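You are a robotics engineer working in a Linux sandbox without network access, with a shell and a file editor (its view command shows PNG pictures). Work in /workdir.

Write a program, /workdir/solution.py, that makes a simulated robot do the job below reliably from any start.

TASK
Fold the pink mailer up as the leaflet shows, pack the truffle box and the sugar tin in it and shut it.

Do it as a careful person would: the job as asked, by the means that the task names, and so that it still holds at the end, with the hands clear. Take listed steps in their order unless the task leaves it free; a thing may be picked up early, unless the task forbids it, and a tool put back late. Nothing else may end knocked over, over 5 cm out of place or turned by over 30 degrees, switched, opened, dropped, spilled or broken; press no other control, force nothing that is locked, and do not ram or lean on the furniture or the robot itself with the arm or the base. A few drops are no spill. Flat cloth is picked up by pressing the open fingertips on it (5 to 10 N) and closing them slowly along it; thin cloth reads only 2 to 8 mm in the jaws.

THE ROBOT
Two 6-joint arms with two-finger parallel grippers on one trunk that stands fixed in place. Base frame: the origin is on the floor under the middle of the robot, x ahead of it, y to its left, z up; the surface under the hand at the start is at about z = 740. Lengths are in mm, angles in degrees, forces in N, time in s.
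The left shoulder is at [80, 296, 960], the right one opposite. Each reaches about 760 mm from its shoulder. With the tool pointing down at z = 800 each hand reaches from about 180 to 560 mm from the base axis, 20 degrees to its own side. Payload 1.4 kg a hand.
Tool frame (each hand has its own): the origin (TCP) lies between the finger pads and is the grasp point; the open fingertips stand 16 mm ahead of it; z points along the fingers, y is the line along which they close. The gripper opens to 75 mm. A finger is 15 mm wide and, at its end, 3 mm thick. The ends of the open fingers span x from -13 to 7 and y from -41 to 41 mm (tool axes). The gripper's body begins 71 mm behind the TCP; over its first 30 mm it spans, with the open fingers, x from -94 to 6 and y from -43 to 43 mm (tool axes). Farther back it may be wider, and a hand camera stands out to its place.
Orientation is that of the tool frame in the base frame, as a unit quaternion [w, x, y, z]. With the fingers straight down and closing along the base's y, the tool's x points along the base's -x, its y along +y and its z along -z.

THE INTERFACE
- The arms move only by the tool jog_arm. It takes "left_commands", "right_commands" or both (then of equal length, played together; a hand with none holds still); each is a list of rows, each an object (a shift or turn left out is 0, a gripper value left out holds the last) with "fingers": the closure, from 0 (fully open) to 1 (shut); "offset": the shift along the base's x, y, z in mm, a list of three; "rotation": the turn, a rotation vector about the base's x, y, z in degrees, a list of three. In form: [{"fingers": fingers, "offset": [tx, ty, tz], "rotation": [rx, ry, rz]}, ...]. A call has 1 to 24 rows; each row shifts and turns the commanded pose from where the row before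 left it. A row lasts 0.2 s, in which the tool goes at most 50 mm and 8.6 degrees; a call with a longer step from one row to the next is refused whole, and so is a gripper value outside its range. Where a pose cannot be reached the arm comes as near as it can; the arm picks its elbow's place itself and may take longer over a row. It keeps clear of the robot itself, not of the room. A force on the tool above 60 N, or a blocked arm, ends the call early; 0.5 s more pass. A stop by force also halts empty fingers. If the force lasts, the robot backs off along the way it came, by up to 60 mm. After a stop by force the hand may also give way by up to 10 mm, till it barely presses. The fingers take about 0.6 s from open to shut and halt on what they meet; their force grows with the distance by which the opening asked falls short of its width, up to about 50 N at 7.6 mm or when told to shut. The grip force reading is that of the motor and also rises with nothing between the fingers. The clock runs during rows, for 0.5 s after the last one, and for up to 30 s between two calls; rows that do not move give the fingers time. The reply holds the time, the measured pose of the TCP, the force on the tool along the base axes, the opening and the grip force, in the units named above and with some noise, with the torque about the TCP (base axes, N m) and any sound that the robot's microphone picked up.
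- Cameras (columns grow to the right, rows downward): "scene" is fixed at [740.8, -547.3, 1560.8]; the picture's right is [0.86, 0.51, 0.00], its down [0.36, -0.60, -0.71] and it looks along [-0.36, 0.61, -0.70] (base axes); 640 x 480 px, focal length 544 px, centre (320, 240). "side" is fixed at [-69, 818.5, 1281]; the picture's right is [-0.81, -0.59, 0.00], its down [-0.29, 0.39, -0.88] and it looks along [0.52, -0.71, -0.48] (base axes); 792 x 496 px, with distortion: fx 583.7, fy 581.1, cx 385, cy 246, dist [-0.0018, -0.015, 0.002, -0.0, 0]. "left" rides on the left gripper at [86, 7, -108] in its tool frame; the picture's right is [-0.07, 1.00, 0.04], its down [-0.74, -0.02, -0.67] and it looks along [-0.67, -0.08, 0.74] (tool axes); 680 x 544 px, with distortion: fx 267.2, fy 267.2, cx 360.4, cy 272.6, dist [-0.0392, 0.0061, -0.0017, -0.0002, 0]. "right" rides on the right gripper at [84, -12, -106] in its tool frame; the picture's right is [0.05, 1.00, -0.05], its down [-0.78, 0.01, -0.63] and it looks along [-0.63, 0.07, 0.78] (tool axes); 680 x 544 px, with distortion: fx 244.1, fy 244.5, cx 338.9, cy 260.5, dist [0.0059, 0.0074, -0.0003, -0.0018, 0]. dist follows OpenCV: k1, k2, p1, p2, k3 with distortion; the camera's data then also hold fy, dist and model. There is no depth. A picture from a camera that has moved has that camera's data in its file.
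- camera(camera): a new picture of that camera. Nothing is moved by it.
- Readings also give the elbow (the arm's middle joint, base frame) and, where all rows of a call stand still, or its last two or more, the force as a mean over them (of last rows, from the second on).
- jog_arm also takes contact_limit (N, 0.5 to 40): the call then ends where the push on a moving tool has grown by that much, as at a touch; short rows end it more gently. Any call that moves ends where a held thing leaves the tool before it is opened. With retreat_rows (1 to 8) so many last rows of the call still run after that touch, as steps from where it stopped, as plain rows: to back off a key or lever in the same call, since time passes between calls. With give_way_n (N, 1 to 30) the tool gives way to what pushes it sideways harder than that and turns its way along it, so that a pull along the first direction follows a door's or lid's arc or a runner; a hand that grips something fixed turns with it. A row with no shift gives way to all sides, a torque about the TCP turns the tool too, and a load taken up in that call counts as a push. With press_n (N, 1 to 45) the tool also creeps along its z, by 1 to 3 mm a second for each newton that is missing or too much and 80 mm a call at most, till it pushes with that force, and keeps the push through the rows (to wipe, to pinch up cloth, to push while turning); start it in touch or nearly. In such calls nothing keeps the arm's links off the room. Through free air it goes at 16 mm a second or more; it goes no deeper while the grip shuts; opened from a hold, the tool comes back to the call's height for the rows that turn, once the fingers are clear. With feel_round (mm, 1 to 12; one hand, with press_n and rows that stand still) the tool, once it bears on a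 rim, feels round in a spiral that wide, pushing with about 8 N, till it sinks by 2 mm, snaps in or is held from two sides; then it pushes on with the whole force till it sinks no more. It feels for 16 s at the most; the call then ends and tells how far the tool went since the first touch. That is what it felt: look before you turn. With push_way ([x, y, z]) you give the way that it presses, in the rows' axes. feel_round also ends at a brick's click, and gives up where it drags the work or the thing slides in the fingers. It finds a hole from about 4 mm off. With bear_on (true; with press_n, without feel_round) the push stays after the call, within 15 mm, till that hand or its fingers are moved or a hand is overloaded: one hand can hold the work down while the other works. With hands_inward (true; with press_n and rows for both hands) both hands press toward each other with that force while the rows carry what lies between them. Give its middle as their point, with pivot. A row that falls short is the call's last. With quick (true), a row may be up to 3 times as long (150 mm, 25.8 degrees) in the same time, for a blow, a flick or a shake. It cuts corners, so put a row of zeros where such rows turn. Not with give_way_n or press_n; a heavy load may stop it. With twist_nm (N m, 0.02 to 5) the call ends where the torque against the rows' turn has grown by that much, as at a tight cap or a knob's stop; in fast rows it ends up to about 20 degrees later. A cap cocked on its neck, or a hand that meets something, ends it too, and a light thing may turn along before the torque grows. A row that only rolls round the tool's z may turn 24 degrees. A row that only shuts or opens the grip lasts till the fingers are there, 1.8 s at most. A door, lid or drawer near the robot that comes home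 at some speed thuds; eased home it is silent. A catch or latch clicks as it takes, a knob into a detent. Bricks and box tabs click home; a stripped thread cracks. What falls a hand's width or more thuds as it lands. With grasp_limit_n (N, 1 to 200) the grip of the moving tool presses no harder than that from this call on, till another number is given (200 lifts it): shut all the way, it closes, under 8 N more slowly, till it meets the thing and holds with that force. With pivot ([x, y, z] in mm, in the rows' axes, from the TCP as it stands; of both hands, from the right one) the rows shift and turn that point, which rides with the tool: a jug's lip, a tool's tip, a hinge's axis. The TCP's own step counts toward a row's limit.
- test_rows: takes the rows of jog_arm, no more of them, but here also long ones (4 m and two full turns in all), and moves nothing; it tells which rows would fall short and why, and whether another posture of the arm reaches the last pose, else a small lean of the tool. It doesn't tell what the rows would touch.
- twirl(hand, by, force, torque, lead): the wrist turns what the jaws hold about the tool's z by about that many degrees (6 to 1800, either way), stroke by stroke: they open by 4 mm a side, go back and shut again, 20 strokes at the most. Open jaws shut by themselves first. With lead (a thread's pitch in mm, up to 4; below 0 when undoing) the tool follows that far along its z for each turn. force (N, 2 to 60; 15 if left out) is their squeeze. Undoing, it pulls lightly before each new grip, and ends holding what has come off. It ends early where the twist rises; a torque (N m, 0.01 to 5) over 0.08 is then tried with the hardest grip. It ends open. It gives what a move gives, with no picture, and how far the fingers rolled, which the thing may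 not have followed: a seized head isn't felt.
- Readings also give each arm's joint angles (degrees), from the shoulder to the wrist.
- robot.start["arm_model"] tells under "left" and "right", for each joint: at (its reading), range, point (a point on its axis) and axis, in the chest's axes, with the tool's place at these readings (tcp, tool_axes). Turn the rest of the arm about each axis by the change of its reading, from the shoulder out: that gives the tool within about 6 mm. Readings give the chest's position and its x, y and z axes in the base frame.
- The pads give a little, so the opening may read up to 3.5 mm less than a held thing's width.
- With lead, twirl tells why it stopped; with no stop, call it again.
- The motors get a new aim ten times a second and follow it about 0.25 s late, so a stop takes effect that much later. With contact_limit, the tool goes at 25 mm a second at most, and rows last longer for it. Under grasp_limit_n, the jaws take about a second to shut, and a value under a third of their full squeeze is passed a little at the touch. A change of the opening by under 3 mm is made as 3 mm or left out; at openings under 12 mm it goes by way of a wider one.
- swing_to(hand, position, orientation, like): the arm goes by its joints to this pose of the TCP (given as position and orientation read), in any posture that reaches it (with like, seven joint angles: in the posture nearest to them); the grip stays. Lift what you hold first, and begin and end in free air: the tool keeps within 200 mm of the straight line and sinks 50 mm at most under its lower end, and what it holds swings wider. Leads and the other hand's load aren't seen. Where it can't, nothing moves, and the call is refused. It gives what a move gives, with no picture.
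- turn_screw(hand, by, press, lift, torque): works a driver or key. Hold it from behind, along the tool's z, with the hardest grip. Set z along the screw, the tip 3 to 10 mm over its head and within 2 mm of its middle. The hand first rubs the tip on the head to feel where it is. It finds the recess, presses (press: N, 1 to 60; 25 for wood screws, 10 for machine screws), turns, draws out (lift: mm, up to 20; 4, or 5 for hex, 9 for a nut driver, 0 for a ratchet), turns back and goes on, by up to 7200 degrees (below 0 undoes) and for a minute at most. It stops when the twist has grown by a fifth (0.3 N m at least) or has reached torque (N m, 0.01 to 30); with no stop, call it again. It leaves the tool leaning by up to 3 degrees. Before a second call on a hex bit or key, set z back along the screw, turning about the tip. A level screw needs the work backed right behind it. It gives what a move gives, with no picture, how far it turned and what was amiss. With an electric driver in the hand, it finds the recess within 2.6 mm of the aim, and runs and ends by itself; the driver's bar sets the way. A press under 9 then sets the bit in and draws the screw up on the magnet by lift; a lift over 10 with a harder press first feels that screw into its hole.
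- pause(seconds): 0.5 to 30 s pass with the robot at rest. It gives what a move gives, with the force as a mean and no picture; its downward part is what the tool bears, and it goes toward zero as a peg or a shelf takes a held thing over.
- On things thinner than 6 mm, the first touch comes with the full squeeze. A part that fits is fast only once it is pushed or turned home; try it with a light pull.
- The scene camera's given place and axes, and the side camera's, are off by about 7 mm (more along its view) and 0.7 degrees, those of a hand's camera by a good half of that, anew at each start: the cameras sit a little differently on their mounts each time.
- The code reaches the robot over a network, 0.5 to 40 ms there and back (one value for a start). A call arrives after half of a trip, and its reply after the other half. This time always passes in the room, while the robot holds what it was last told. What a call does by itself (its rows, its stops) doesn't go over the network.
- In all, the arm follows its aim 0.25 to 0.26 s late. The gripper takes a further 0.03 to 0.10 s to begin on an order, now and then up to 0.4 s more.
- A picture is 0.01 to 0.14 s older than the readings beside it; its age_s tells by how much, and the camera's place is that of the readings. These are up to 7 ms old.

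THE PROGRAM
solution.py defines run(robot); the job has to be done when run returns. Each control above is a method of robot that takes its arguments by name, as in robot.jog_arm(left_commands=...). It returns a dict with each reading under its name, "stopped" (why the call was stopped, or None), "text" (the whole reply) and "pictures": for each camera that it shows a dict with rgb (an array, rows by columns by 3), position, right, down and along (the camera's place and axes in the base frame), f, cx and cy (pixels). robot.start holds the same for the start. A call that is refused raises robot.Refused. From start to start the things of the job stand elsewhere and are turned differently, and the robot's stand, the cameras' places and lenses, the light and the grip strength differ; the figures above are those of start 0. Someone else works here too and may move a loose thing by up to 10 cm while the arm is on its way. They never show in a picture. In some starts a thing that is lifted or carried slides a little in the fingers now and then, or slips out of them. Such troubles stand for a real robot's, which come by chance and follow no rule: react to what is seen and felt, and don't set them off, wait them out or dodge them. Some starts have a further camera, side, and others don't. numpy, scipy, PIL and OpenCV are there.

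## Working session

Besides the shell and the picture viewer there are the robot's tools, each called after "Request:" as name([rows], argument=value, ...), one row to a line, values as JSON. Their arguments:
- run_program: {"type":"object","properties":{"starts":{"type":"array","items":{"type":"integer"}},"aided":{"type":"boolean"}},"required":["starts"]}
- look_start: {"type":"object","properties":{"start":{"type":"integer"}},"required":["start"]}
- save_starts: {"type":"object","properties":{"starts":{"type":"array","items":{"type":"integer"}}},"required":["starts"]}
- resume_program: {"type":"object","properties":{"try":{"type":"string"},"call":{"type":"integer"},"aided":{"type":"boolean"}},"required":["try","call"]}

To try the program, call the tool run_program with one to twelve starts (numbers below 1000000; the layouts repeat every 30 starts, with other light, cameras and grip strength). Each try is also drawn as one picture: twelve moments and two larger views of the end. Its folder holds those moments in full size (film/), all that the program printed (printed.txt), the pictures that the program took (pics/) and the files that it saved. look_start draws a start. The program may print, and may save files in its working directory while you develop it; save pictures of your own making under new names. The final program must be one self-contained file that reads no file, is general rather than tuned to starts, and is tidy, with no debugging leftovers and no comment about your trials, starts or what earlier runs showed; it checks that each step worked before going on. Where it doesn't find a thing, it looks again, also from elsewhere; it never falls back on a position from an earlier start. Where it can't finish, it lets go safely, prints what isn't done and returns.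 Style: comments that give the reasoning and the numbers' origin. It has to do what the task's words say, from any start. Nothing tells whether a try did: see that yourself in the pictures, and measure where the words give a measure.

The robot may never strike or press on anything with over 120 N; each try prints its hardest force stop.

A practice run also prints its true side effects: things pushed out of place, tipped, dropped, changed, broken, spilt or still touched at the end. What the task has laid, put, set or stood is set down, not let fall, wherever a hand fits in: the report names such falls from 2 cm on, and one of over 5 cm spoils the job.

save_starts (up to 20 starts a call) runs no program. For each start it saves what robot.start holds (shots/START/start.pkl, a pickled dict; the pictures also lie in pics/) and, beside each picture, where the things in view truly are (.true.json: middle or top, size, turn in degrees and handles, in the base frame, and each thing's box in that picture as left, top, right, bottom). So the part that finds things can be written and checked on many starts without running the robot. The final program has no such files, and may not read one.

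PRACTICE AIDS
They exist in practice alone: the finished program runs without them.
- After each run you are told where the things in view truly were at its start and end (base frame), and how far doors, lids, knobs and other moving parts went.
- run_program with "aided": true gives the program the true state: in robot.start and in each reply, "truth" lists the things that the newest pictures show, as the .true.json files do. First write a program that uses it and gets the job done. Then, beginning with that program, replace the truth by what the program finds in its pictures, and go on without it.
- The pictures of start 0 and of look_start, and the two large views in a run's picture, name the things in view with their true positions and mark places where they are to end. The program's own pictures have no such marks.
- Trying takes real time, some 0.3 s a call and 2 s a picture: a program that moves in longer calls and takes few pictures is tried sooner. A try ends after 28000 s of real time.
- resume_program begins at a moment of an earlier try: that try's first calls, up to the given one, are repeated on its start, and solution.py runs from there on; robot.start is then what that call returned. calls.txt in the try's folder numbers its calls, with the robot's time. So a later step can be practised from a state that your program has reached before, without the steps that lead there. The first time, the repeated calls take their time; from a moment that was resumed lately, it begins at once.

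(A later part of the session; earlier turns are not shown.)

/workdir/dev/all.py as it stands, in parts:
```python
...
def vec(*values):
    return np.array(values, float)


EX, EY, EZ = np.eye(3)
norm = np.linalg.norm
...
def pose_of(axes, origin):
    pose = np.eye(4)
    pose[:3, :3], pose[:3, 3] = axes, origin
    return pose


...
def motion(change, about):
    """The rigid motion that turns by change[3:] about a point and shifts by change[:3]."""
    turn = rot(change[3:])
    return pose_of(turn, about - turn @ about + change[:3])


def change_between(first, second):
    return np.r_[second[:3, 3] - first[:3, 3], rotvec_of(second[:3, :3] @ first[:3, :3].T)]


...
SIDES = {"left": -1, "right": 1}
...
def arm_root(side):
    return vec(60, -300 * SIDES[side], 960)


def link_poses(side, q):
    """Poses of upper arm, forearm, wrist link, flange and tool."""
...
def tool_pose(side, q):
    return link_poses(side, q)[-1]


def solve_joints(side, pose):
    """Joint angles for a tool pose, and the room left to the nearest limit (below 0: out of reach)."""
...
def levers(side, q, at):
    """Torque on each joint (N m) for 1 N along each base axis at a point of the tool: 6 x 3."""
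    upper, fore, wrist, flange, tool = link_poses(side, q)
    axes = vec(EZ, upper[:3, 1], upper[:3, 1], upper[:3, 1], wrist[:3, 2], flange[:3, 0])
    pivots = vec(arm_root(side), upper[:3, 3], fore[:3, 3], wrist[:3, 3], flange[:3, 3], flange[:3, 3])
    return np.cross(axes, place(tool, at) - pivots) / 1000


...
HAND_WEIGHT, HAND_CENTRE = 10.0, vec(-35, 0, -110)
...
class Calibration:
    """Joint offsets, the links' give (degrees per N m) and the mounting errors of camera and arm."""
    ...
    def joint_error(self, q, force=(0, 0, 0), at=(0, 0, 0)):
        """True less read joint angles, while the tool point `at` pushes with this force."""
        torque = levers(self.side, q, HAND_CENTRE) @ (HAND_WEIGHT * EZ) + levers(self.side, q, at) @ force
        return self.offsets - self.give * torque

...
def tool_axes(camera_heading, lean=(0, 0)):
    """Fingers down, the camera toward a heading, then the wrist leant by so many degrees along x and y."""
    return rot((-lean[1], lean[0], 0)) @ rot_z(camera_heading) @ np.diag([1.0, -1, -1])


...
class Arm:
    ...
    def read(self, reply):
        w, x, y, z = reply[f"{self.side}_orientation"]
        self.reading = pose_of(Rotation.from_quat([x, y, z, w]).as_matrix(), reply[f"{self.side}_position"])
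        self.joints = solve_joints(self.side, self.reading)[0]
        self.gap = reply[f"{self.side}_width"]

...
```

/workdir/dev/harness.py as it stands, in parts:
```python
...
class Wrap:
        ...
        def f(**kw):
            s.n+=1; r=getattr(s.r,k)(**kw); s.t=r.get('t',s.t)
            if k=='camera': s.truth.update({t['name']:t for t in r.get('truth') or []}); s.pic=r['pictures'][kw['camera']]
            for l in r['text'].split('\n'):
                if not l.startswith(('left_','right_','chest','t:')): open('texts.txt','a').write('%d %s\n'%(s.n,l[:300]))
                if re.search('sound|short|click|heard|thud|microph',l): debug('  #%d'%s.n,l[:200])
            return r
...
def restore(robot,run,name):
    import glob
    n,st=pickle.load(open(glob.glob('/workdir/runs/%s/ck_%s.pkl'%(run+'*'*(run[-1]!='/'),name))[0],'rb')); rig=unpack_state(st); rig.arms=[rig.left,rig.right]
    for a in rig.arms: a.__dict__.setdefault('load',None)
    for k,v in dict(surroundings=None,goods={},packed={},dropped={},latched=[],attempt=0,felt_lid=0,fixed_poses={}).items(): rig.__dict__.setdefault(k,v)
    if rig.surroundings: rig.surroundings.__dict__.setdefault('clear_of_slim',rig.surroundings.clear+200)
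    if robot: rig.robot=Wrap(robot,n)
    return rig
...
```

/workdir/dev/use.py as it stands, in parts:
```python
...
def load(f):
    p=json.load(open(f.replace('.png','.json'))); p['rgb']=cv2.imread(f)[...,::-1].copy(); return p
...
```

```bash
cd /workdir/dev; cat > t.py <<'E'
from use import *
out,M=pickle.load(open('/workdir/runs/119_start58/ext.pkl','rb'))
rig=restore(None,'118_start58/','cal'); c=rig.right.calibration
for q,T in out:
    R=tool_pose('right',q); T=T.copy(); T[:3,3]+=vec(374,-47,745.5)-M[:3,3]
    m=tool_pose('right',q+c.joint_error(q))
    print(np.round(q).astype(int),R[:3,3].round(),'raw',change_between(R,T),'extra',change_between(m,T)[:3],'%.0f'%norm(R[:3,3]-arm_root('right')))
E
python t.py | tr -s ' '
```

```text
[ 21 -1 115 45 24 -59] [ 356. -151. 949.] raw [ -1.1 -10.7 -11.2 -1.3 6.1 -0.2] extra [25.2 -1.7 -1.2] 332
[ 21 17 95 47 24 -60] [ 435. -122. 946.] raw [ -1.2 -11.7 -10.8 -1.3 6. -0.1] extra [24.7 -2.2 -0.1] 415
[ 21 30 75 53 24 -60] [ 491. -102. 949.] raw [ -1. -10.7 -11.4 -1.3 6.1 -0.2] extra [24.4 -0.8 -0.2] 475
[ 21 39 61 58 24 -60] [522. -91. 949.] raw [ -6.1 -11.9 -12.6 -1.3 6.4 -0.4] extra [18.8 -1.9 -0.9] 507
[ 21 46 50 63 24 -59] [540. -83. 947.] raw [-10.5 -12.5 -13. -1.3 6.6 -0.5] extra [14. -2.4 -1.3] 527
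[ 21 49 43 67 24 -60] [548. -81. 951.] raw [-13.4 -12.5 -13.9 -1.2 6.7 -0.6] extra [10.8 -2.4 -2.2] 535
[ 21 53 36 70 24 -60] [556. -77. 949.] raw [-16.3 -12.7 -14.4 -1.2 6.9 -0.6] extra [ 7.8 -2.6 -2.7] 544
[ 21 56 30 73 24 -60] [559. -75. 951.] raw [-17.8 -13.4 -15.2 -1.2 7. -0.7] extra [ 6. -3.3 -3.5] 548
[ 21 58 26 74 24 -60] [561. -74. 951.] raw [-19. -13.4 -15.3 -1.2 7. -0.7] extra [ 4.6 -3.3 -3.7] 550
[ 21 60 23 76 24 -60] [565. -73. 948.] raw [-20.7 -13.4 -16.1 -1.2 7.1 -0.7] extra [ 2.9 -3.3 -4.3] 554
[41 21 97 54 -1 31] [314. -50. 904.] raw [ 4.4 -21.3 -3.5 -3.2 5.3 -0.4] extra [26.2 -3.4 -1.2] 361
[41 34 76 62 -1 31] [360. -13. 907.] raw [ 5.3 -19.2 -4.8 -3.5 5.3 -0.6] extra [26.5 -1.3 -1.9] 419
[41 44 60 68 -1 30] [387. 9. 908.] raw [ 5.8 -19. -5.1 -3.6 5.5 -0.7] extra [26.4 -1.3 -1.9] 453
[41 49 50 72 -1 30] [403. 19. 907.] raw [ 1.1 -19.8 -5.5 -3.7 5.8 -0.7] extra [21.6 -2.2 -2. ] 472
[41 53 43 76 -1 31] [409. 27. 910.] raw [ -2. -19.2 -6.3 -3.8 6. -0.9] extra [18.1 -1.6 -2.8] 481
[41 57 35 79 -1 31] [416. 33. 908.] raw [ -5.7 -19.6 -6.6 -3.8 6.2 -1. ] extra [14.2 -2.1 -3. ] 490
[41 61 28 81 -1 30] [426. 41. 909.] raw [ -7.7 -19.2 -7.9 -3.6 6.2 -1.1] extra [12.1 -1.7 -3.3] 503
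[ 1 -9 116 37 29 -89] [ 430. -250. 1009.] raw [ -2.2 0.6 -18.4 0.8 6. 0.2] extra [22.2 0.5 0.7] 377
[ 1 10 96 37 29 -89] [ 520. -251. 1014.] raw [ -2.5 -0.4 -17.8 0.9 6. 0.2] extra [21.6 0.2 2.4] 466
[ 1 25 76 42 29 -89] [ 585. -251. 1016.] raw [ -3.2 -1. -18.3 1. 6. 0.1] extra [20.5 0.2 2.5] 530
[ 1 35 61 48 29 -90] [ 623. -250. 1015.] raw [ -8.8 -1.8 -19.4 1. 6.4 -0. ] extra [14.4 -0.3 1.7] 568
[ 1 41 52 51 29 -89] [ 642. -249. 1014.] raw [-12.5 -3. -20.7 1. 6.5 -0.1] extra [10.5 -1.2 0.7] 586
[ 1 46 44 54 29 -90] [ 655. -250. 1012.] raw [-15.8 -2.6 -22.3 1.1 6.8 -0.2] extra [ 6.9 -0.7 -0.9] 600
[ 1 49 37 58 29 -90] [ 660. -251. 1018.] raw [-17.7 -3. -23.1 1.1 7. -0.3] extra [ 4.7 -1.2 -1.8] 605
[ 1 53 31 60 29 -90] [ 668. -250. 1012.] raw [-19.9 -5.2 -23.7 1.2 7. -0.4] extra [ 2.4 -3.2 -2.3] 613
[ 1 54 28 62 29 -90] [ 671. -251. 1012.] raw [-21.3 -3.6 -24.8 1.2 7.1 -0.3] extra [ 0.9 -1.7 -3.5] 615
[ 1 56 25 63 29 -90] [ 671. -250. 1013.] raw [-21.9 -3.6 -24.8 1.2 7.1 -0.3] extra [ 0.2 -1.7 -3.6] 615
[45 14 75 74 0 0] [ 309. -48. 1033.] raw [ 4.3 -22.1 -8.1 -3.5 5.2 -0.1] extra [23.7 -4. -2.3] 362
[46 24 61 79 -1 0] [ 335. -20. 1040.] raw [ 4.9 -21.7 -8. -3.5 5.2 -0.1] extra [23.7 -3.5 -1.7] 400
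[ 31 15 116 8 19 1] [403. -29. 898.] raw [ 3.4 -13.6 -18.5 -2.8 5.8 0.6] extra [26.4 0.5 -1.9] 442
[31 29 96 13 19 1] [465. 7. 899.] raw [ 4.4 -15. -18.4 -2.9 5.8 0.3] extra [26.8 -0.5 -0.7] 512
[31 41 75 22 19 1] [514. 35. 902.] raw [ 4.5 -16.4 -18.8 -2.9 5.8 0.1] extra [26.3 -1.8 -0.3] 567
[31 50 61 27 19 0] [543. 50. 897.] raw [ -0.4 -17.3 -20.4 -2.9 6.2 -0.1] extra [20.9 -2.6 -1.4] 600
[31 55 51 32 19 1] [557. 59. 899.] raw [ -3.6 -16.8 -21.3 -3. 6.6 0.1] extra [17.4 -2.2 -2.1] 616
[31 59 43 36 19 0] [566. 63. 902.] raw [ -5.4 -17.5 -22.2 -3. 7.1 0.2] extra [15.2 -2.9 -2.9] 625
```

```bash
cd /workdir/dev; cat > t.py <<'E'
from use import *
out,M=pickle.load(open('/workdir/runs/119_start58/ext.pkl','rb'))
rig=restore(None,'118_start58/','cal'); c=rig.right.calibration
for q,T in out:
    R=tool_pose('right',q); T=T.copy(); T[:3,3]+=vec(374,-47,745.5)-M[:3,3]
    qt=solve_joints('right',T)[0]
    print(np.round(q).astype(int),qt-q,'|',qt-q-c.joint_error(q))
E
python t.py | tr -s ' '
```

```text
[ 21 -1 115 45 24 -59] [-2.3 4.9 -3.7 5.7 1.5 -2. ] | [-1.8 4.8 -4.6 0.1 0.1 -1.9]
[ 21 17 95 47 24 -60] [-2. 4.7 -5.1 7.2 1.4 -1.6] | [-1.4 4.5 -6. 1.5 0. -1.5]
[ 21 30 75 53 24 -60] [-1.6 5.5 -7.3 8.5 1.2 -1.1] | [-1. 5.3 -8.3 2.8 -0.2 -1. ]
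[ 21 39 61 58 24 -60] [-1.4 5.1 -7.1 8.8 1.2 -0.8] | [-0.9 4.8 -8. 3.1 -0.1 -0.7]
[ 21 46 50 63 24 -59] [-1.3 4.6 -6.5 8.7 1.2 -0.4] | [-0.7 4.3 -7.4 3. -0.1 -0.4]
[ 21 49 43 67 24 -60] [-1.2 4.3 -5.9 8.5 1.2 -0.2] | [-0.6 4. -6.8 2.8 -0.1 -0.1]
[ 21 53 36 70 24 -60] [-1.1 3.7 -4.9 8.1 1.4 -0.1] | [-0.6 3.4 -5.8 2.4 0. -0.1]
[ 21 56 30 73 24 -60] [-1.1 3. -3.5 7.4 1.4 -0. ] | [-0.6 2.7 -4.4 1.8 0. 0.1]
[ 21 58 26 74 24 -60] [-1.1 2.4 -2.4 6.9 1.4 0. ] | [-0.5 2.1 -3.3 1.3 0. 0.1]
[ 21 60 23 76 24 -60] [-1. 0.8 1. 5.2 1.4 0.2] | [-0.5 0.5 0.1 -0.4 0. 0.3]
[41 21 97 54 -1 31] [-3.4 3.6 -3.8 6.2 1.2 -2.9] | [-2.8 3.4 -4.7 0.7 -0.2 -2.8]
[41 34 76 62 -1 31] [-2.7 4.8 -6.2 7.7 0.9 -2. ] | [-2.2 4.6 -7.1 2.2 -0.5 -1.9]
[41 44 60 68 -1 30] [-2.5 6.3 -9.4 9.6 0.9 -1.8] | [ -2. 6.1 -10.3 4.1 -0.6 -1.7]
[41 49 50 72 -1 30] [ -2.2 6.7 -10.5 10.6 0.9 -1.4] | [ -1.7 6.4 -11.4 5.1 -0.5 -1.3]
[41 53 43 76 -1 31] [ -1.9 7.9 -12.9 12.1 1. -0.9] | [ -1.4 7.6 -13.8 6.6 -0.4 -0.8]
[41 57 35 79 -1 31] [ -1.7 10.2 -17.8 14.8 1.1 -0.6] | [ -1.2 9.9 -18.7 9.3 -0.3 -0.5]
[41 61 28 81 -1 30] [ -1.5 8.3 -14. 12.8 1.2 -0.3] | [ -1. 8. -14.9 7.2 -0.2 -0.2]
[ 1 -9 116 37 29 -89] [-0.4 4.4 -2.6 4.2 1.1 -0.1] | [ 0.1 4.2 -3.5 -1.6 -0.2 -0. ]
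[ 1 10 96 37 29 -89] [-0.5 4.2 -4. 5.8 1.2 -0.1] | [ 0.1 4. -4.9 0. -0.1 -0. ]
[ 1 25 76 42 29 -89] [-0.5 4.4 -5.4 6.9 1.2 0.1] | [ 0.1 4.2 -6.3 1.1 -0.2 0.2]
[ 1 35 61 48 29 -90] [-0.5 3.8 -4.9 7.3 1.2 0.2] | [ 0. 3.5 -5.8 1.5 -0.2 0.3]
[ 1 41 52 51 29 -89] [-0.6 3.2 -4. 7.2 1.2 0.2] | [-0.1 2.9 -4.9 1.4 -0.2 0.3]
[ 1 46 44 54 29 -90] [-0.6 2.6 -2.8 6.8 1.2 0.4] | [-0. 2.3 -3.7 1. -0.2 0.4]
[ 1 49 37 58 29 -90] [-0.6 2. -1.7 6.5 1.2 0.4] | [-0.1 1.7 -2.6 0.6 -0.2 0.5]
[ 1 53 31 60 29 -90] [-0.8 0.7 0.8 5.3 1.2 0.4] | [-0.3 0.4 -0.2 -0.5 -0.1 0.4]
[ 1 54 28 62 29 -90] [-0.7 -0.2 2.7 4.4 1.2 0.4] | [-0.1 -0.5 1.8 -1.4 -0.1 0.5]
[ 1 56 25 63 29 -90] [-0.7 -1. 4.2 3.6 1.2 0.4] | [-0.1 -1.3 3.3 -2.2 -0.1 0.5]
[45 14 75 74 0 0] [-3.6 3. -2.3 5.5 1.8 -3.2] | [-3. 2.9 -3.2 -0.1 0.3 -3.1]
[46 24 61 79 -1 0] [-3.2 3.6 -3.8 6.4 1.7 -2.9] | [-2.7 3.4 -4.7 0.8 0.3 -2.8]
[ 31 15 116 8 19 1] [-2.4 4.7 -4.8 7.2 2.2 -2.2] | [-1.8 4.5 -5.7 1.4 0.8 -2.1]
[31 29 96 13 19 1] [-2.2 4.7 -6. 8.3 1.8 -1.7] | [-1.6 4.5 -7. 2.5 0.4 -1.6]
[31 41 75 22 19 1] [-2. 5.3 -7.8 9.4 1.6 -1.5] | [-1.5 5. -8.7 3.6 0.3 -1.4]
[31 50 61 27 19 0] [-1.7 5.3 -8. 9.9 1.4 -1.1] | [-1.2 5. -9. 4. 0.1 -1. ]
[31 55 51 32 19 1] [-1.6 6.2 -9.9 11.2 1.6 -1. ] | [ -1. 5.9 -10.9 5.4 0.2 -0.8]
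[31 59 43 36 19 0] [ -1.6 8.1 -13.8 13.6 1.8 -0.9] | [ -1. 7.8 -14.7 7.7 0.4 -0.8]
```

```bash
cd /workdir/dev; cat > t.py <<'E'
from use import *
out,M=pickle.load(open('/workdir/runs/119_start58/ext.pkl','rb'))
rig=restore(None,'118_start58/','cal'); c=rig.right.calibration
rows=[]
for q,T in out:
    T=T.copy(); T[:3,3]+=vec(374,-47,745.5)-M[:3,3]
    m=tool_pose('right',q+c.joint_error(q)); L=link_poses('right',q); sh=L[0][:3,3]
    ch=change_between(m,T); ln=(q[0]+2)//5
    tq=levers('right',q,HAND_CENTRE)@(10*EZ)
    rows.append((ln,ch[0],ch[4],q[1],q[2],*[f(L[k][:3,3]-sh) for k in (2,3,4) for f in (norm,lambda v:norm(v[:2]),lambda v:v[0])]))
print('line extra rot q2 q3 | j4: d r x | j5: d r x | tcp d r x')
for r in rows: print(' '.join('%5.1f'%x for x in r[:3]),' '.join('%4.0f'%x for x in r[3:]))
E
python t.py
```

```text
line extra rot q2 q3 | j4: d r x | j5: d r x | tcp d r x
  4.0  25.2  -0.6   -1  115  329  242  226  310  270  252  312  312  277
  4.0  24.7  -0.7   17   95  392  326  304  383  353  330  395  395  356
  4.0  24.4  -0.7   30   75  444  385  361  440  413  386  455  455  413
  4.0  18.8  -0.4   39   61  473  418  391  470  445  417  487  487  444
  4.0  14.0  -0.3   46   50  490  438  410  489  465  435  507  506  461
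  4.0  10.8  -0.1   49   43  500  447  419  499  474  444  515  515  470
  4.0   7.8   0.0   53   36  507  456  427  506  483  452  524  524  478
  4.0   6.0   0.1   56   30  511  459  430  510  486  455  528  527  480
  4.0   4.6   0.2   58   26  513  462  432  513  489  457  530  530  483
  4.0   2.9   0.2   60   23  515  465  435  515  492  460  534  534  486
  8.0  26.2  -0.6   21   97  387  339  254  368  350  262  341  337  239
  8.0  26.5  -0.6   34   76  442  398  300  425  409  308  399  395  285
  8.0  26.4  -0.5   44   60  475  434  328  460  444  336  433  430  312
  8.0  21.6  -0.2   49   50  490  451  343  477  462  351  452  449  328
  8.0  18.1   0.0   53   43  500  461  348  487  471  356  461  458  334
  8.0  14.2   0.2   57   35  507  469  356  495  480  364  470  467  341
  8.0  12.1   0.1   61   28  512  475  360  502  488  370  483  480  351
  0.0  22.2  -0.9   -9  116  324  211  211  315  254  254  357  354  350
  0.0  21.6  -1.0   10   96  388  298  298  390  342  342  446  442  440
  0.0  20.5  -1.0   25   76  441  363  363  450  407  407  510  507  505
  0.0  14.4  -0.7   35   61  473  401  401  484  445  445  548  545  543
  0.0  10.5  -0.5   41   52  488  420  420  501  464  464  566  564  562
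  0.0   6.9  -0.2   46   44  499  434  434  513  478  478  580  578  575
  0.0   4.7  -0.1   49   37  506  438  438  519  482  482  585  582  580
  0.0   2.4  -0.0   53   31  510  447  447  525  491  490  593  591  588
  0.0   0.9   0.1   54   28  512  449  449  527  493  493  595  593  591
  0.0   0.2   0.1   56   25  514  450  450  528  493  493  595  593  591
  9.0  23.7  -0.5   14   75  443  311  218  412  331  233  342  334  235
  9.0  23.7  -0.5   24   61  474  346  242  446  367  257  381  372  261
  6.0  26.4  -0.6   15  116  326  294  251  353  343  293  422  418  326
  6.0  26.8  -0.7   29   96  390  364  312  422  413  354  492  489  388
  6.0  26.3  -0.8   41   75  443  420  360  477  469  403  547  544  436
  6.0  20.9  -0.5   50   61  473  453  390  509  502  432  580  576  466
  6.0  17.4  -0.0   55   51  490  469  404  526  519  446  596  593  480
  6.0  15.2   0.4   59   43  500  479  412  536  528  455  605  603  488
```

```bash
cd /workdir/dev; cat tp.py | head -40; cat > t.py <<'E'
from use import *
out,M=pickle.load(open('/workdir/runs/119_start58/ext.pkl','rb'))
rig=restore(None,'118_start58/','cal'); c=rig.right.calibration
def jac(side,q):
    upper, fore, wrist, flange, tool = link_poses(side, q)
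    axes = vec(EZ, upper[:3, 1], upper[:3, 1], upper[:3, 1], wrist[:3, 2], flange[:3, 0])
    return np.r_[np.radians(1000*levers(side,q,(0,0,0)).T),axes.T]
def model(x,q,form):
    k=Calibration('right',x[:24]); e=k.joint_error(q); b=q+e*form[0]; P=tool_pose('right',b)
    if form[1]==0: dq=np.linalg.solve(jac('right',b),change_between(P,k.root@P))
    elif form[1]==1: dq=solve_joints('right',k.root@P)[0]-b
    size=np.abs(dq).max() if form[2] else norm(dq)
    return tool_pose('right',q+e+dq*min(1,x[24]/size))
for form in itertools.product((0,1),(0,1),(0,1)):
    def miss(x):
        B=motion(np.r_[vec(374,-47,745.5)-M[:3,3]+x[25:28],0,0,x[28]],M[:3,3])
        return np.array([change_between(model(x,q,form)@motion(x[12:18],vec(0,0,0)),B@T) for q,T in out])
    U=np.r_[Calibration.USUAL,9,0,0,0,0]; S=np.r_[Calibration.SPREAD[:12],1,1,1,.3,.3,.3,30,30,30,2,2,2,20,.5,.5,.5,.4]
    x0=U.copy(); x0[:12]=c.values[:12]; x0[18]=25; x0[24]=8 if form[2] else 11
    r=least_squares(lambda x:np.r_[(miss(x)/vec(1,1,1,.3,.3,.3)).ravel(),(x-U)/S],x0,x_scale='jac'); x=r.x
    print(form,'%.0f'%r.cost,(10*miss(x).std(0)).round(),x[:6],x[6:12]*10,x[18:25])
E
python t.py
```

```text
from use import *
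for run in sys.argv[1:]:
    rig=restore(None,run+'/','cal'); s=start(int(run.split('start')[1])); mounts={k:inverse(Arm(k,s).reading)@View(s['pictures'][k]).pose for k in SIDES}
    L=[load_views(f) [1]|{'f':f} for f in sorted(glob.glob(f'/workdir/runs/{run}/look*.pkl'))]; L=[D for D in L if 'pink mailer' in D['truth']]
    dy=np.median([wrap(D['truth']['pink mailer']['yaw']-heading(D['out'][0][:,0])) for D in L]); out=[]
    for D in L:
        V=load_views(D['f'])[0]; T=D['truth']; A=D['out'][1]|{p.name:T['pink mailer '+p.name]['now'] for p in PANELS[1:] if 'pink mailer '+p.name in T}
        M=Mailer(D['out'][0],A); P=pose_of(rot_z(heading(M.axes[:,0])+dy),T['pink mailer']['centre'])
        for v in V:
            if not v.side: continue
            g=v.pose; v.doubt=vec(5,5,5,1.5,1.5,1.5); fit_mailer([v],M,.01); sh=fit_mailer([v],M,.01)[1]; n=len(expected_edges(v,M)[0])
            q=solve_joints(v.side,View(v.pic).pose@inverse(mounts[v.side]))[0]; m=inverse(getattr(rig,v.side).calibration.mount(mounts[v.side]))
            if sh>.7 and n>70: out.append(dict(side=v.side,q=q,true=P@inverse(M.pose)@v.pose@m,miss=change_between(g@m,v.pose@m),f=D['f'][-7:-4],n=n))
    pickle.dump(out,open(f'tp_{run}.pkl','wb')); print(run,len(out),dy)
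(0, 0, 0) 72 [ 8. 13.  7.  2.  1.  1.] [-0.8 -0.1  0.7  5.6  1.7 -0.2] [0.5 1.2 1.  7.1 7.8 7.7] [27.7 -5.2 -3.4 -0.2 -1.2  0.8 10.8]
(0, 0, 1) 71 [ 8. 13.  7.  2.  1.  1.] [-0.8 -0.1  0.7  5.6  1.7 -0.2] [0.5 1.2 1.  7.  7.8 7.7] [27.7 -5.1 -3.3 -0.2 -1.2  0.8  8.9]
(0, 1, 0) 121 [14. 15.  9.  2.  2.  2.] [-0.9  0.8 -1.   6.7  1.5 -0.3] [0.5 0.9 1.  7.3 7.6 7.6] [23.  -5.9 -7.6  0.1 -1.3  0.7  8.1]
(0, 1, 1) 121 [14. 15.  9.  2.  2.  2.] [-0.9  0.8 -0.9  6.6  1.5 -0.3] [0.5 0.9 1.  7.3 7.6 7.6] [23.  -5.9 -7.4  0.  -1.2  0.7  6.6]
(1, 0, 0) 68 [ 7. 12.  6.  2.  1.  1.] [-0.8  0.1  0.4  5.7  1.8 -0.3] [0.5 1.3 0.9 6.9 7.9 7.7] [26.7 -5.1 -4.3 -0.1 -1.2  0.8 10.6]
(1, 0, 1) 68 [ 7. 12.  6.  2.  1.  1.] [-0.8  0.1  0.4  5.7  1.8 -0.2] [0.5 1.3 0.9 6.9 7.9 7.6] [26.8 -5.3 -4.2 -0.1 -1.2  0.8  8.5]
(1, 1, 0) 118 [14. 14.  8.  2.  3.  2.] [-0.9  0.3  0.2  5.9  1.6 -0.2] [0.5 1.1 0.9 6.3 8.  7.7] [25.8 -6.6 -5.8  0.1 -1.2  1.  10. ]
(1, 1, 1) 117 [14. 14.  8.  2.  2.  2.] [-0.9  0.3  0.2  5.9  1.6 -0.2] [0.5 1.1 0.9 6.2 8.  7.7] [25.7 -6.5 -5.8  0.1 -1.2  1.   8.1]
```

```bash
cd /workdir/dev; ls tp_*; (python tp.py 118_start56 118_start58 118_start59 & python tp.py 118_start31 118_start33 118_start34; wait) 2>&1 | tail; cat > t4.py <<'E'
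from use import *
def jac(side,q):
    upper, fore, wrist, flange, tool = link_poses(side, q)
    axes = vec(EZ, upper[:3, 1], upper[:3, 1], upper[:3, 1], wrist[:3, 2], flange[:3, 0])
    return np.r_[np.radians(1000*levers(side,q,(0,0,0)).T),axes.T]
def model(x,side,q):
    k=Calibration(side,x[:24]); b=q+k.joint_error(q); P=tool_pose(side,b)
    dq=np.linalg.solve(jac(side,b),change_between(P,k.root@P))
    return tool_pose(side,b+dq*min(1,8.6/np.abs(dq).max()))
R=[]
for f in sorted(glob.glob('tp_*.pkl')):
  for side in SIDES:
    D=[d for d in pickle.load(open(f,'rb')) if d['side']==side]
    def miss(x): return np.array([change_between(model(x,side,d['q'])@motion(x[12:18],vec(0,0,0)),d['true']) for d in D])
    U=Calibration.USUAL; S=np.r_[Calibration.SPREAD[:12],1,1,1,.3,.3,.3,30,30,30,2,2,2]
    r=least_squares(lambda x:np.r_[(miss(x)/vec(1,1,1,.3,.3,.3)).ravel(),(x-U)/S],U+.01,x_scale='jac',loss='soft_l1',f_scale=2,max_nfev=25); x=r.x
    print(f[-6:-4],side[0],len(D),(10*miss(x).std(0)).round(),'%.0f'%np.abs(miss(x)).max(),x[:6],x[7:11]*10,x[18:24]); R.append((side,x))
pickle.dump(R,open('fits.pkl','wb'))
E
python t4.py | tr -s ' '
```

```text
tp_112_start11.pkl
tp_117_start25.pkl
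                                     ~~~~^^^^^^^^^^^^^^^^^^^^^^^^^^^^^^^^^^^^^^
FileNotFoundError: [Errno 2] No such file or directory: '/workdir/shots/56/start.pkl'
Traceback (most recent call last):
  File "/workdir/dev/tp.py", line 3, in <module>
    rig=restore(None,run+'/','cal'); s=start(int(run.split('start')[1])); mounts={k:inverse(Arm(k,s).reading)@View(s['pictures'][k]).pose for k in SIDES}
                                       ~~~~~^^^^^^^^^^^^^^^^^^^^^^^^^^^^
  File "/workdir/dev/use.py", line 10, in start
    def start(s): return pickle.load(open(f'/workdir/shots/{s}/start.pkl','rb'))
                                     ~~~~^^^^^^^^^^^^^^^^^^^^^^^^^^^^^^^^^^^^^^
FileNotFoundError: [Errno 2] No such file or directory: '/workdir/shots/31/start.pkl'
11 l 40 [ 7. 10. 9. 2. 2. 2.] 3 [ 0.4 0.2 0. -3. 2.2 -1.7] [0.8 0.9 5.7 8.6] [-12.4 -4.7 1.3 0.1 -0.8 -0.6]
11 r 45 [ 8. 14. 10. 2. 2. 2.] 4 [-0.4 1.3 -0.1 4.7 1.9 -1.8] [0.4 1. 2.7 8.7] [20.7 0.2 -3.3 -0.2 -1.4 -0.3]
25 l 47 [ 6. 11. 10. 2. 3. 2.] 4 [ 0.4 0.1 0.9 0.9 -2.6 -1.7] [1. 1.1 2.4 8.1] [ 7.7 4.4 -0.5 0.2 -1.2 0.2]
25 r 47 [13. 10. 13. 2. 5. 2.] 5 [-0.6 0.3 -0.2 -6. -0.5 2.7] [0.4 1.1 3.8 8.6] [-23.8 0.2 7.1 -0.2 -0.3 0.4]
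```

Request:
save_starts(starts=[56,58,59,31,33,34])

```text
shots/56: start.pkl, pics/000_scene.true.json, pics/000_right.true.json, pics/000_left.true.json, pics/000_side.true.json
shots/58: start.pkl, pics/000_scene.true.json, pics/000_right.true.json, pics/000_left.true.json, pics/000_side.true.json
shots/59: start.pkl, pics/000_scene.true.json, pics/000_right.true.json, pics/000_left.true.json, pics/000_side.true.json
shots/31: start.pkl, pics/000_scene.true.json, pics/000_right.true.json, pics/000_left.true.json, pics/000_side.true.json
shots/33: start.pkl, pics/000_scene.true.json, pics/000_right.true.json, pics/000_left.true.json, pics/000_side.true.json
shots/34: start.pkl, pics/000_scene.true.json, pics/000_right.true.json, pics/000_left.true.json, pics/000_side.true.json
```

```bash
cd /workdir/dev; (python tp.py 118_start56 118_start58 118_start59 117_start17 117_start18 & python tp.py 118_start31 118_start33 118_start34 117_start20 117_start23 117_start24; wait) 2>&1 | tail -3; python t4.py | tr -s ' '
```

```text
117_start20 86 -0.509353942105804
117_start23 86 -1.532736584966358
117_start24 80 -1.1151638142652303
11 l 40 [ 7. 10. 9. 2. 2. 2.] 3 [ 0.4 0.2 0. -3. 2.2 -1.7] [0.8 0.9 5.7 8.6] [-12.4 -4.7 1.3 0.1 -0.8 -0.6]
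11 r 45 [ 8. 14. 10. 2. 2. 2.] 4 [-0.4 1.3 -0.1 4.7 1.9 -1.8] [0.4 1. 2.7 8.7] [20.7 0.2 -3.3 -0.2 -1.4 -0.3]
17 l 43 [ 8. 9. 10. 2. 5. 3.] 3 [ 0.7 -0.3 0. 2.9 1.5 0.8] [0.8 1. 4.7 7.3] [13.3 -1.4 -2.3 0.2 -0.4 -1.3]
17 r 43 [ 7. 11. 9. 2. 2. 2.] 3 [ 0.7 0.3 0.3 1.4 1.1 -4.2] [0.6 1.2 4.6 8.8] [ 8.7 1.2 -0.5 -0.1 -1. -1.1]
18 l 41 [ 8. 13. 9. 2. 2. 3.] 3 [ 0. 0.6 -0.2 3.6 3.1 2.9] [0.7 1. 5. 8.5] [14.5 -5.4 -1. -0.1 -0.7 -0.7]
18 r 43 [ 9. 13. 9. 3. 2. 2.] 3 [ 0.4 0.9 -0.2 0.1 -0.5 1.9] [0.5 1. 4. 8.7] [ 0.8 -1.3 1.4 0. -0.9 -0.2]
20 l 41 [ 8. 10. 7. 2. 2. 2.] 3 [ 0.1 0.6 -0.2 -0. -1. -2.3] [0.7 0.9 4.3 8.5] [-0.8 1.6 1.4 0.2 -0.9 0.4]
20 r 45 [ 7. 11. 7. 2. 2. 2.] 3 [ 1.7 1.1 -0.1 -2.2 -0.5 -4.7] [0.6 0.9 3.2 8.8] [-7.2 0.2 0.6 0. -1.6 -1.1]
23 l 44 [ 8. 10. 8. 2. 3. 2.] 3 [-0.3 -0. 0.2 0.1 2. 0. ] [0.6 1. 4.5 8.5] [ 1.3 -3. -0.6 -0.1 -0.5 -0.1]
23 r 42 [ 9. 13. 8. 2. 2. 3.] 4 [ 0.7 0.5 -0.2 -3.9 -1.8 1. ] [0.8 1. 3.5 7.1] [-16.3 -0.8 1.8 -0. -0.9 0.1]
24 l 37 [ 6. 10. 8. 1. 2. 2.] 3 [ 2. -0. -0.4 2.8 2. -0.5] [0.8 1. 6. 9.3] [ 9.6 -2.6 -2.4 -0.2 -0.2 -2.3]
24 r 43 [10. 14. 10. 2. 3. 3.] 4 [ 0.7 0.8 -0.6 -0.6 -0.5 -0.8] [0.8 1. 2.9 7.7] [-3.2 0.2 -0. -0.2 -1. -0.4]
25 l 47 [ 6. 11. 10. 2. 3. 2.] 4 [ 0.4 0.1 0.9 0.9 -2.6 -1.7] [1. 1.1 2.4 8.1] [ 7.7 4.4 -0.5 0.2 -1.2 0.2]
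25 r 47 [13. 10. 13. 2. 5. 2.] 5 [-0.6 0.3 -0.2 -6. -0.5 2.7] [0.4 1.1 3.8 8.6] [-23.8 0.2 7.1 -0.2 -0.3 0.4]
31 l 35 [ 8. 11. 8. 2. 2. 2.] 3 [ 0.4 0.3 0.1 -1.4 -2.3 -1.5] [0.7 0.9 4. 8.6] [-3.9 3.5 2.3 0.1 -0.5 0.3]
31 r 38 [ 6. 11. 11. 2. 3. 2.] 4 [ 0.4 1.1 -0.5 -0.1 2.4 1.6] [0.6 1.1 3.4 8.5] [-1.8 -3.6 0.1 -0.3 -1.2 -1. ]
33 l 37 [ 8. 10. 8. 1. 2. 3.] 2 [-0.3 0.1 -0.2 -2.8 -0.7 -0.4] [0.6 1. 5.2 9.3] [-12.6 -0.3 1.2 0.2 -0.5 0.6]
33 r 43 [ 9. 14. 8. 2. 2. 2.] 3 [-0.6 0.7 -0.5 0.8 -0.2 0.8] [0.5 0.9 3.7 8.5] [ 2.9 -1.9 -0.3 0.1 -0.7 0.9]
34 l 31 [ 6. 10. 9. 1. 3. 2.] 4 [ 0.2 0.4 -0.5 1.1 1.1 1.7] [1. 1.2 5.4 8.1] [ 2.1 -2.3 -2.9 -0.2 -0.9 -0.4]
34 r 39 [ 9. 13. 9. 2. 3. 2.] 4 [-0.9 0.8 -0.3 3.7 0.7 0.9] [0.7 1.1 4.6 8.7] [15.1 -2.4 -1.5 -0.1 -0.9 0.9]
56 l 39 [ 7. 11. 9. 2. 4. 2.] 3 [-0.4 -0.1 0.1 -1.7 1.5 -1.3] [0.7 0.9 4.3 8. ] [-5.7 1.1 0.3 -0. -0.6 -0.3]
56 r 37 [ 7. 10. 8. 2. 1. 2.] 3 [ 0.1 0.3 0.2 -2.6 -1.7 3.4] [0.7 1. 4. 7.4] [-9.7 -0.3 2.9 0.1 -0.8 0.4]
58 l 45 [ 9. 11. 10. 1. 3. 2.] 4 [ 1.6 0.4 0.1 2.3 1.2 -3.5] [1. 0.9 5.2 7.9] [11.5 3.1 -2.5 0.1 -1.2 -2.1]
58 r 47 [ 7. 12. 10. 3. 2. 2.] 3 [-0.5 0.8 -0. 5.7 1.7 -0. ] [ 0.8 1.1 3.5 10. ] [23.7 -2.2 -2.8 -0.3 -1.1 0.2]
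59 l 44 [ 6. 11. 8. 2. 3. 1.] 2 [ 0.2 0.1 -0.5 1. -1.1 -0.6] [0.8 0.9 4.5 7.9] [ 3.5 3.8 -1.2 0.1 -0.5 -0. ]
59 r 47 [ 7. 12. 10. 2. 2. 2.] 3 [ 0.6 1.3 -0.2 -0.3 -0.5 2.1] [0.6 0.9 4.7 8.1] [-2.4 0.9 0.7 -0. -1.5 -0.8]
```

```bash
cd /workdir/dev; cat > t.py <<'E'
exec(open('t4.py').read().split('R=[]')[0])
R=pickle.load(open('fits.pkl','rb'))
for turn in (180,150,210):
 for x,y,z in ((330,0,800),(430,0,800),(330,-150,800),(330,150,800),(330,300,800),(330,0,950)):
    D=[]
    for side,v in R:
        P=pose_of(tool_axes(180+(turn-180)*SIDES[side]),(x,(y-300)*SIDES[side],z)); q=solve_joints(side,P)[0]
        D.append(change_between(P,model(v,side,q)))
    print(turn,x,y,z,np.mean(D,0)[:3],np.std(D,0)[:3])
E
python t.py; grep -n "root\|is_stretched\|joint_error\|levers" ../src/*.py harness.py seq.py | grep -v arm_root | cut -c1-170
```

```text
180 330 0 800 [0.5 0.  1.3] [1.  0.9 0.7]
180 430 0 800 [ 0.  -0.   1.1] [1.  0.6 0.7]
180 330 -150 800 [ 0.7 -0.2  0.9] [2.  5.4 0.9]
180 330 150 800 [0.9 0.  0.5] [1.3 5.6 0.7]
180 330 300 800 [ 1.3 -0.  -1.4] [2.9 9.1 1.1]
180 330 0 950 [-0.   0.1  0.9] [0.9 1.  0.7]
150 330 0 800 [0.6 0.  1.2] [1.1 1.3 1. ]
150 430 0 800 [ 0.2 -0.   1. ] [1.1 0.9 0.9]
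150 330 -150 800 [ 0.9 -0.2  0.9] [2.2 6.  1. ]
150 330 150 800 [0.9 0.1 0.4] [1. 5. 1.]
150 330 300 800 [ 1.4 -0.  -1.5] [2.6 8.8 1.6]
150 330 0 950 [0.1 0.1 0.9] [1.1 1.4 0.9]
210 330 0 800 [0.4 0.1 1.4] [1.5 1.1 0.7]
210 430 0 800 [-0.1  0.   1.2] [1.5 0.9 0.8]
210 330 -150 800 [ 0.5 -0.1  1. ] [2.2 4.9 1.3]
210 330 150 800 [0.8 0.1 0.5] [2.  6.2 0.7]
210 330 300 800 [ 1.2 -0.1 -1.4] [3.6 9.4 1.1]
210 330 0 950 [-0.2  0.2  1. ] [1.3 1.2 0.8]
../src/a_geometry.py:149:def levers(side, q, at):
../src/d_calibration.py:21:    def joint_error(self, q, force=(0, 0, 0), at=(0, 0, 0)):
../src/d_calibration.py:23:        torque = levers(self.side, q, HAND_CENTRE) @ (HAND_WEIGHT * EZ) + levers(self.side, q, at) @ force
../src/d_calibration.py:62:            arms[v.side].root @ tool_pose(v.side, v.joints + arms[v.side].joint_error(v.joints)),
../src/e_motion.py:101:        pose = self.correction @ tool_pose(self.side, self.wanted + self.calibration.joint_error(self.wanted))
../src/e_motion.py:106:        error = self.calibration.joint_error(self.joints, self.aim.force, self.aim.at)
../src/e_motion.py:114:    def is_stretched(self):
../src/e_motion.py:122:        slopes = levers(self.side, self.joints, self.aim.at) / (STIFFNESS * FRICTION_LAG)[:, None]
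../src/e_motion.py:128:        slopes = levers(self.side, self.joints, self.aim.at)
../src/e_motion.py:134:        wanted = q[0] - self.calibration.joint_error(q[0], aim.force, aim.at)
../src/e_motion.py:135:        spring = levers(self.side, wanted, aim.at) @ aim.force / STIFFNESS
../src/e_motion.py:243:        arm.correction = arm.calibration.root
../src/e_motion.py:324:        arm.correction = arm.calibration.root
../src/e_motion.py:328:        view.anchor, view.doubt = arm.pose[:3, 3], vec(1.5, 1.5, 1.5, 0.35, 0.35, 0.35) * (3 if arm.is_stretched else 1)
../src/g_survey.py:42:        arm.correction = arm.calibration.root
../src/g_survey.py:134:        arm.correction = view.pose @ inverse(pose) @ arm.calibration.root
../src/h_strokes.py:133:    if arm.is_stretched:  # What the hand is off by here will not last through the stroke.
../src/h_strokes.py:134:        arm.correction = arm.calibration.root
```

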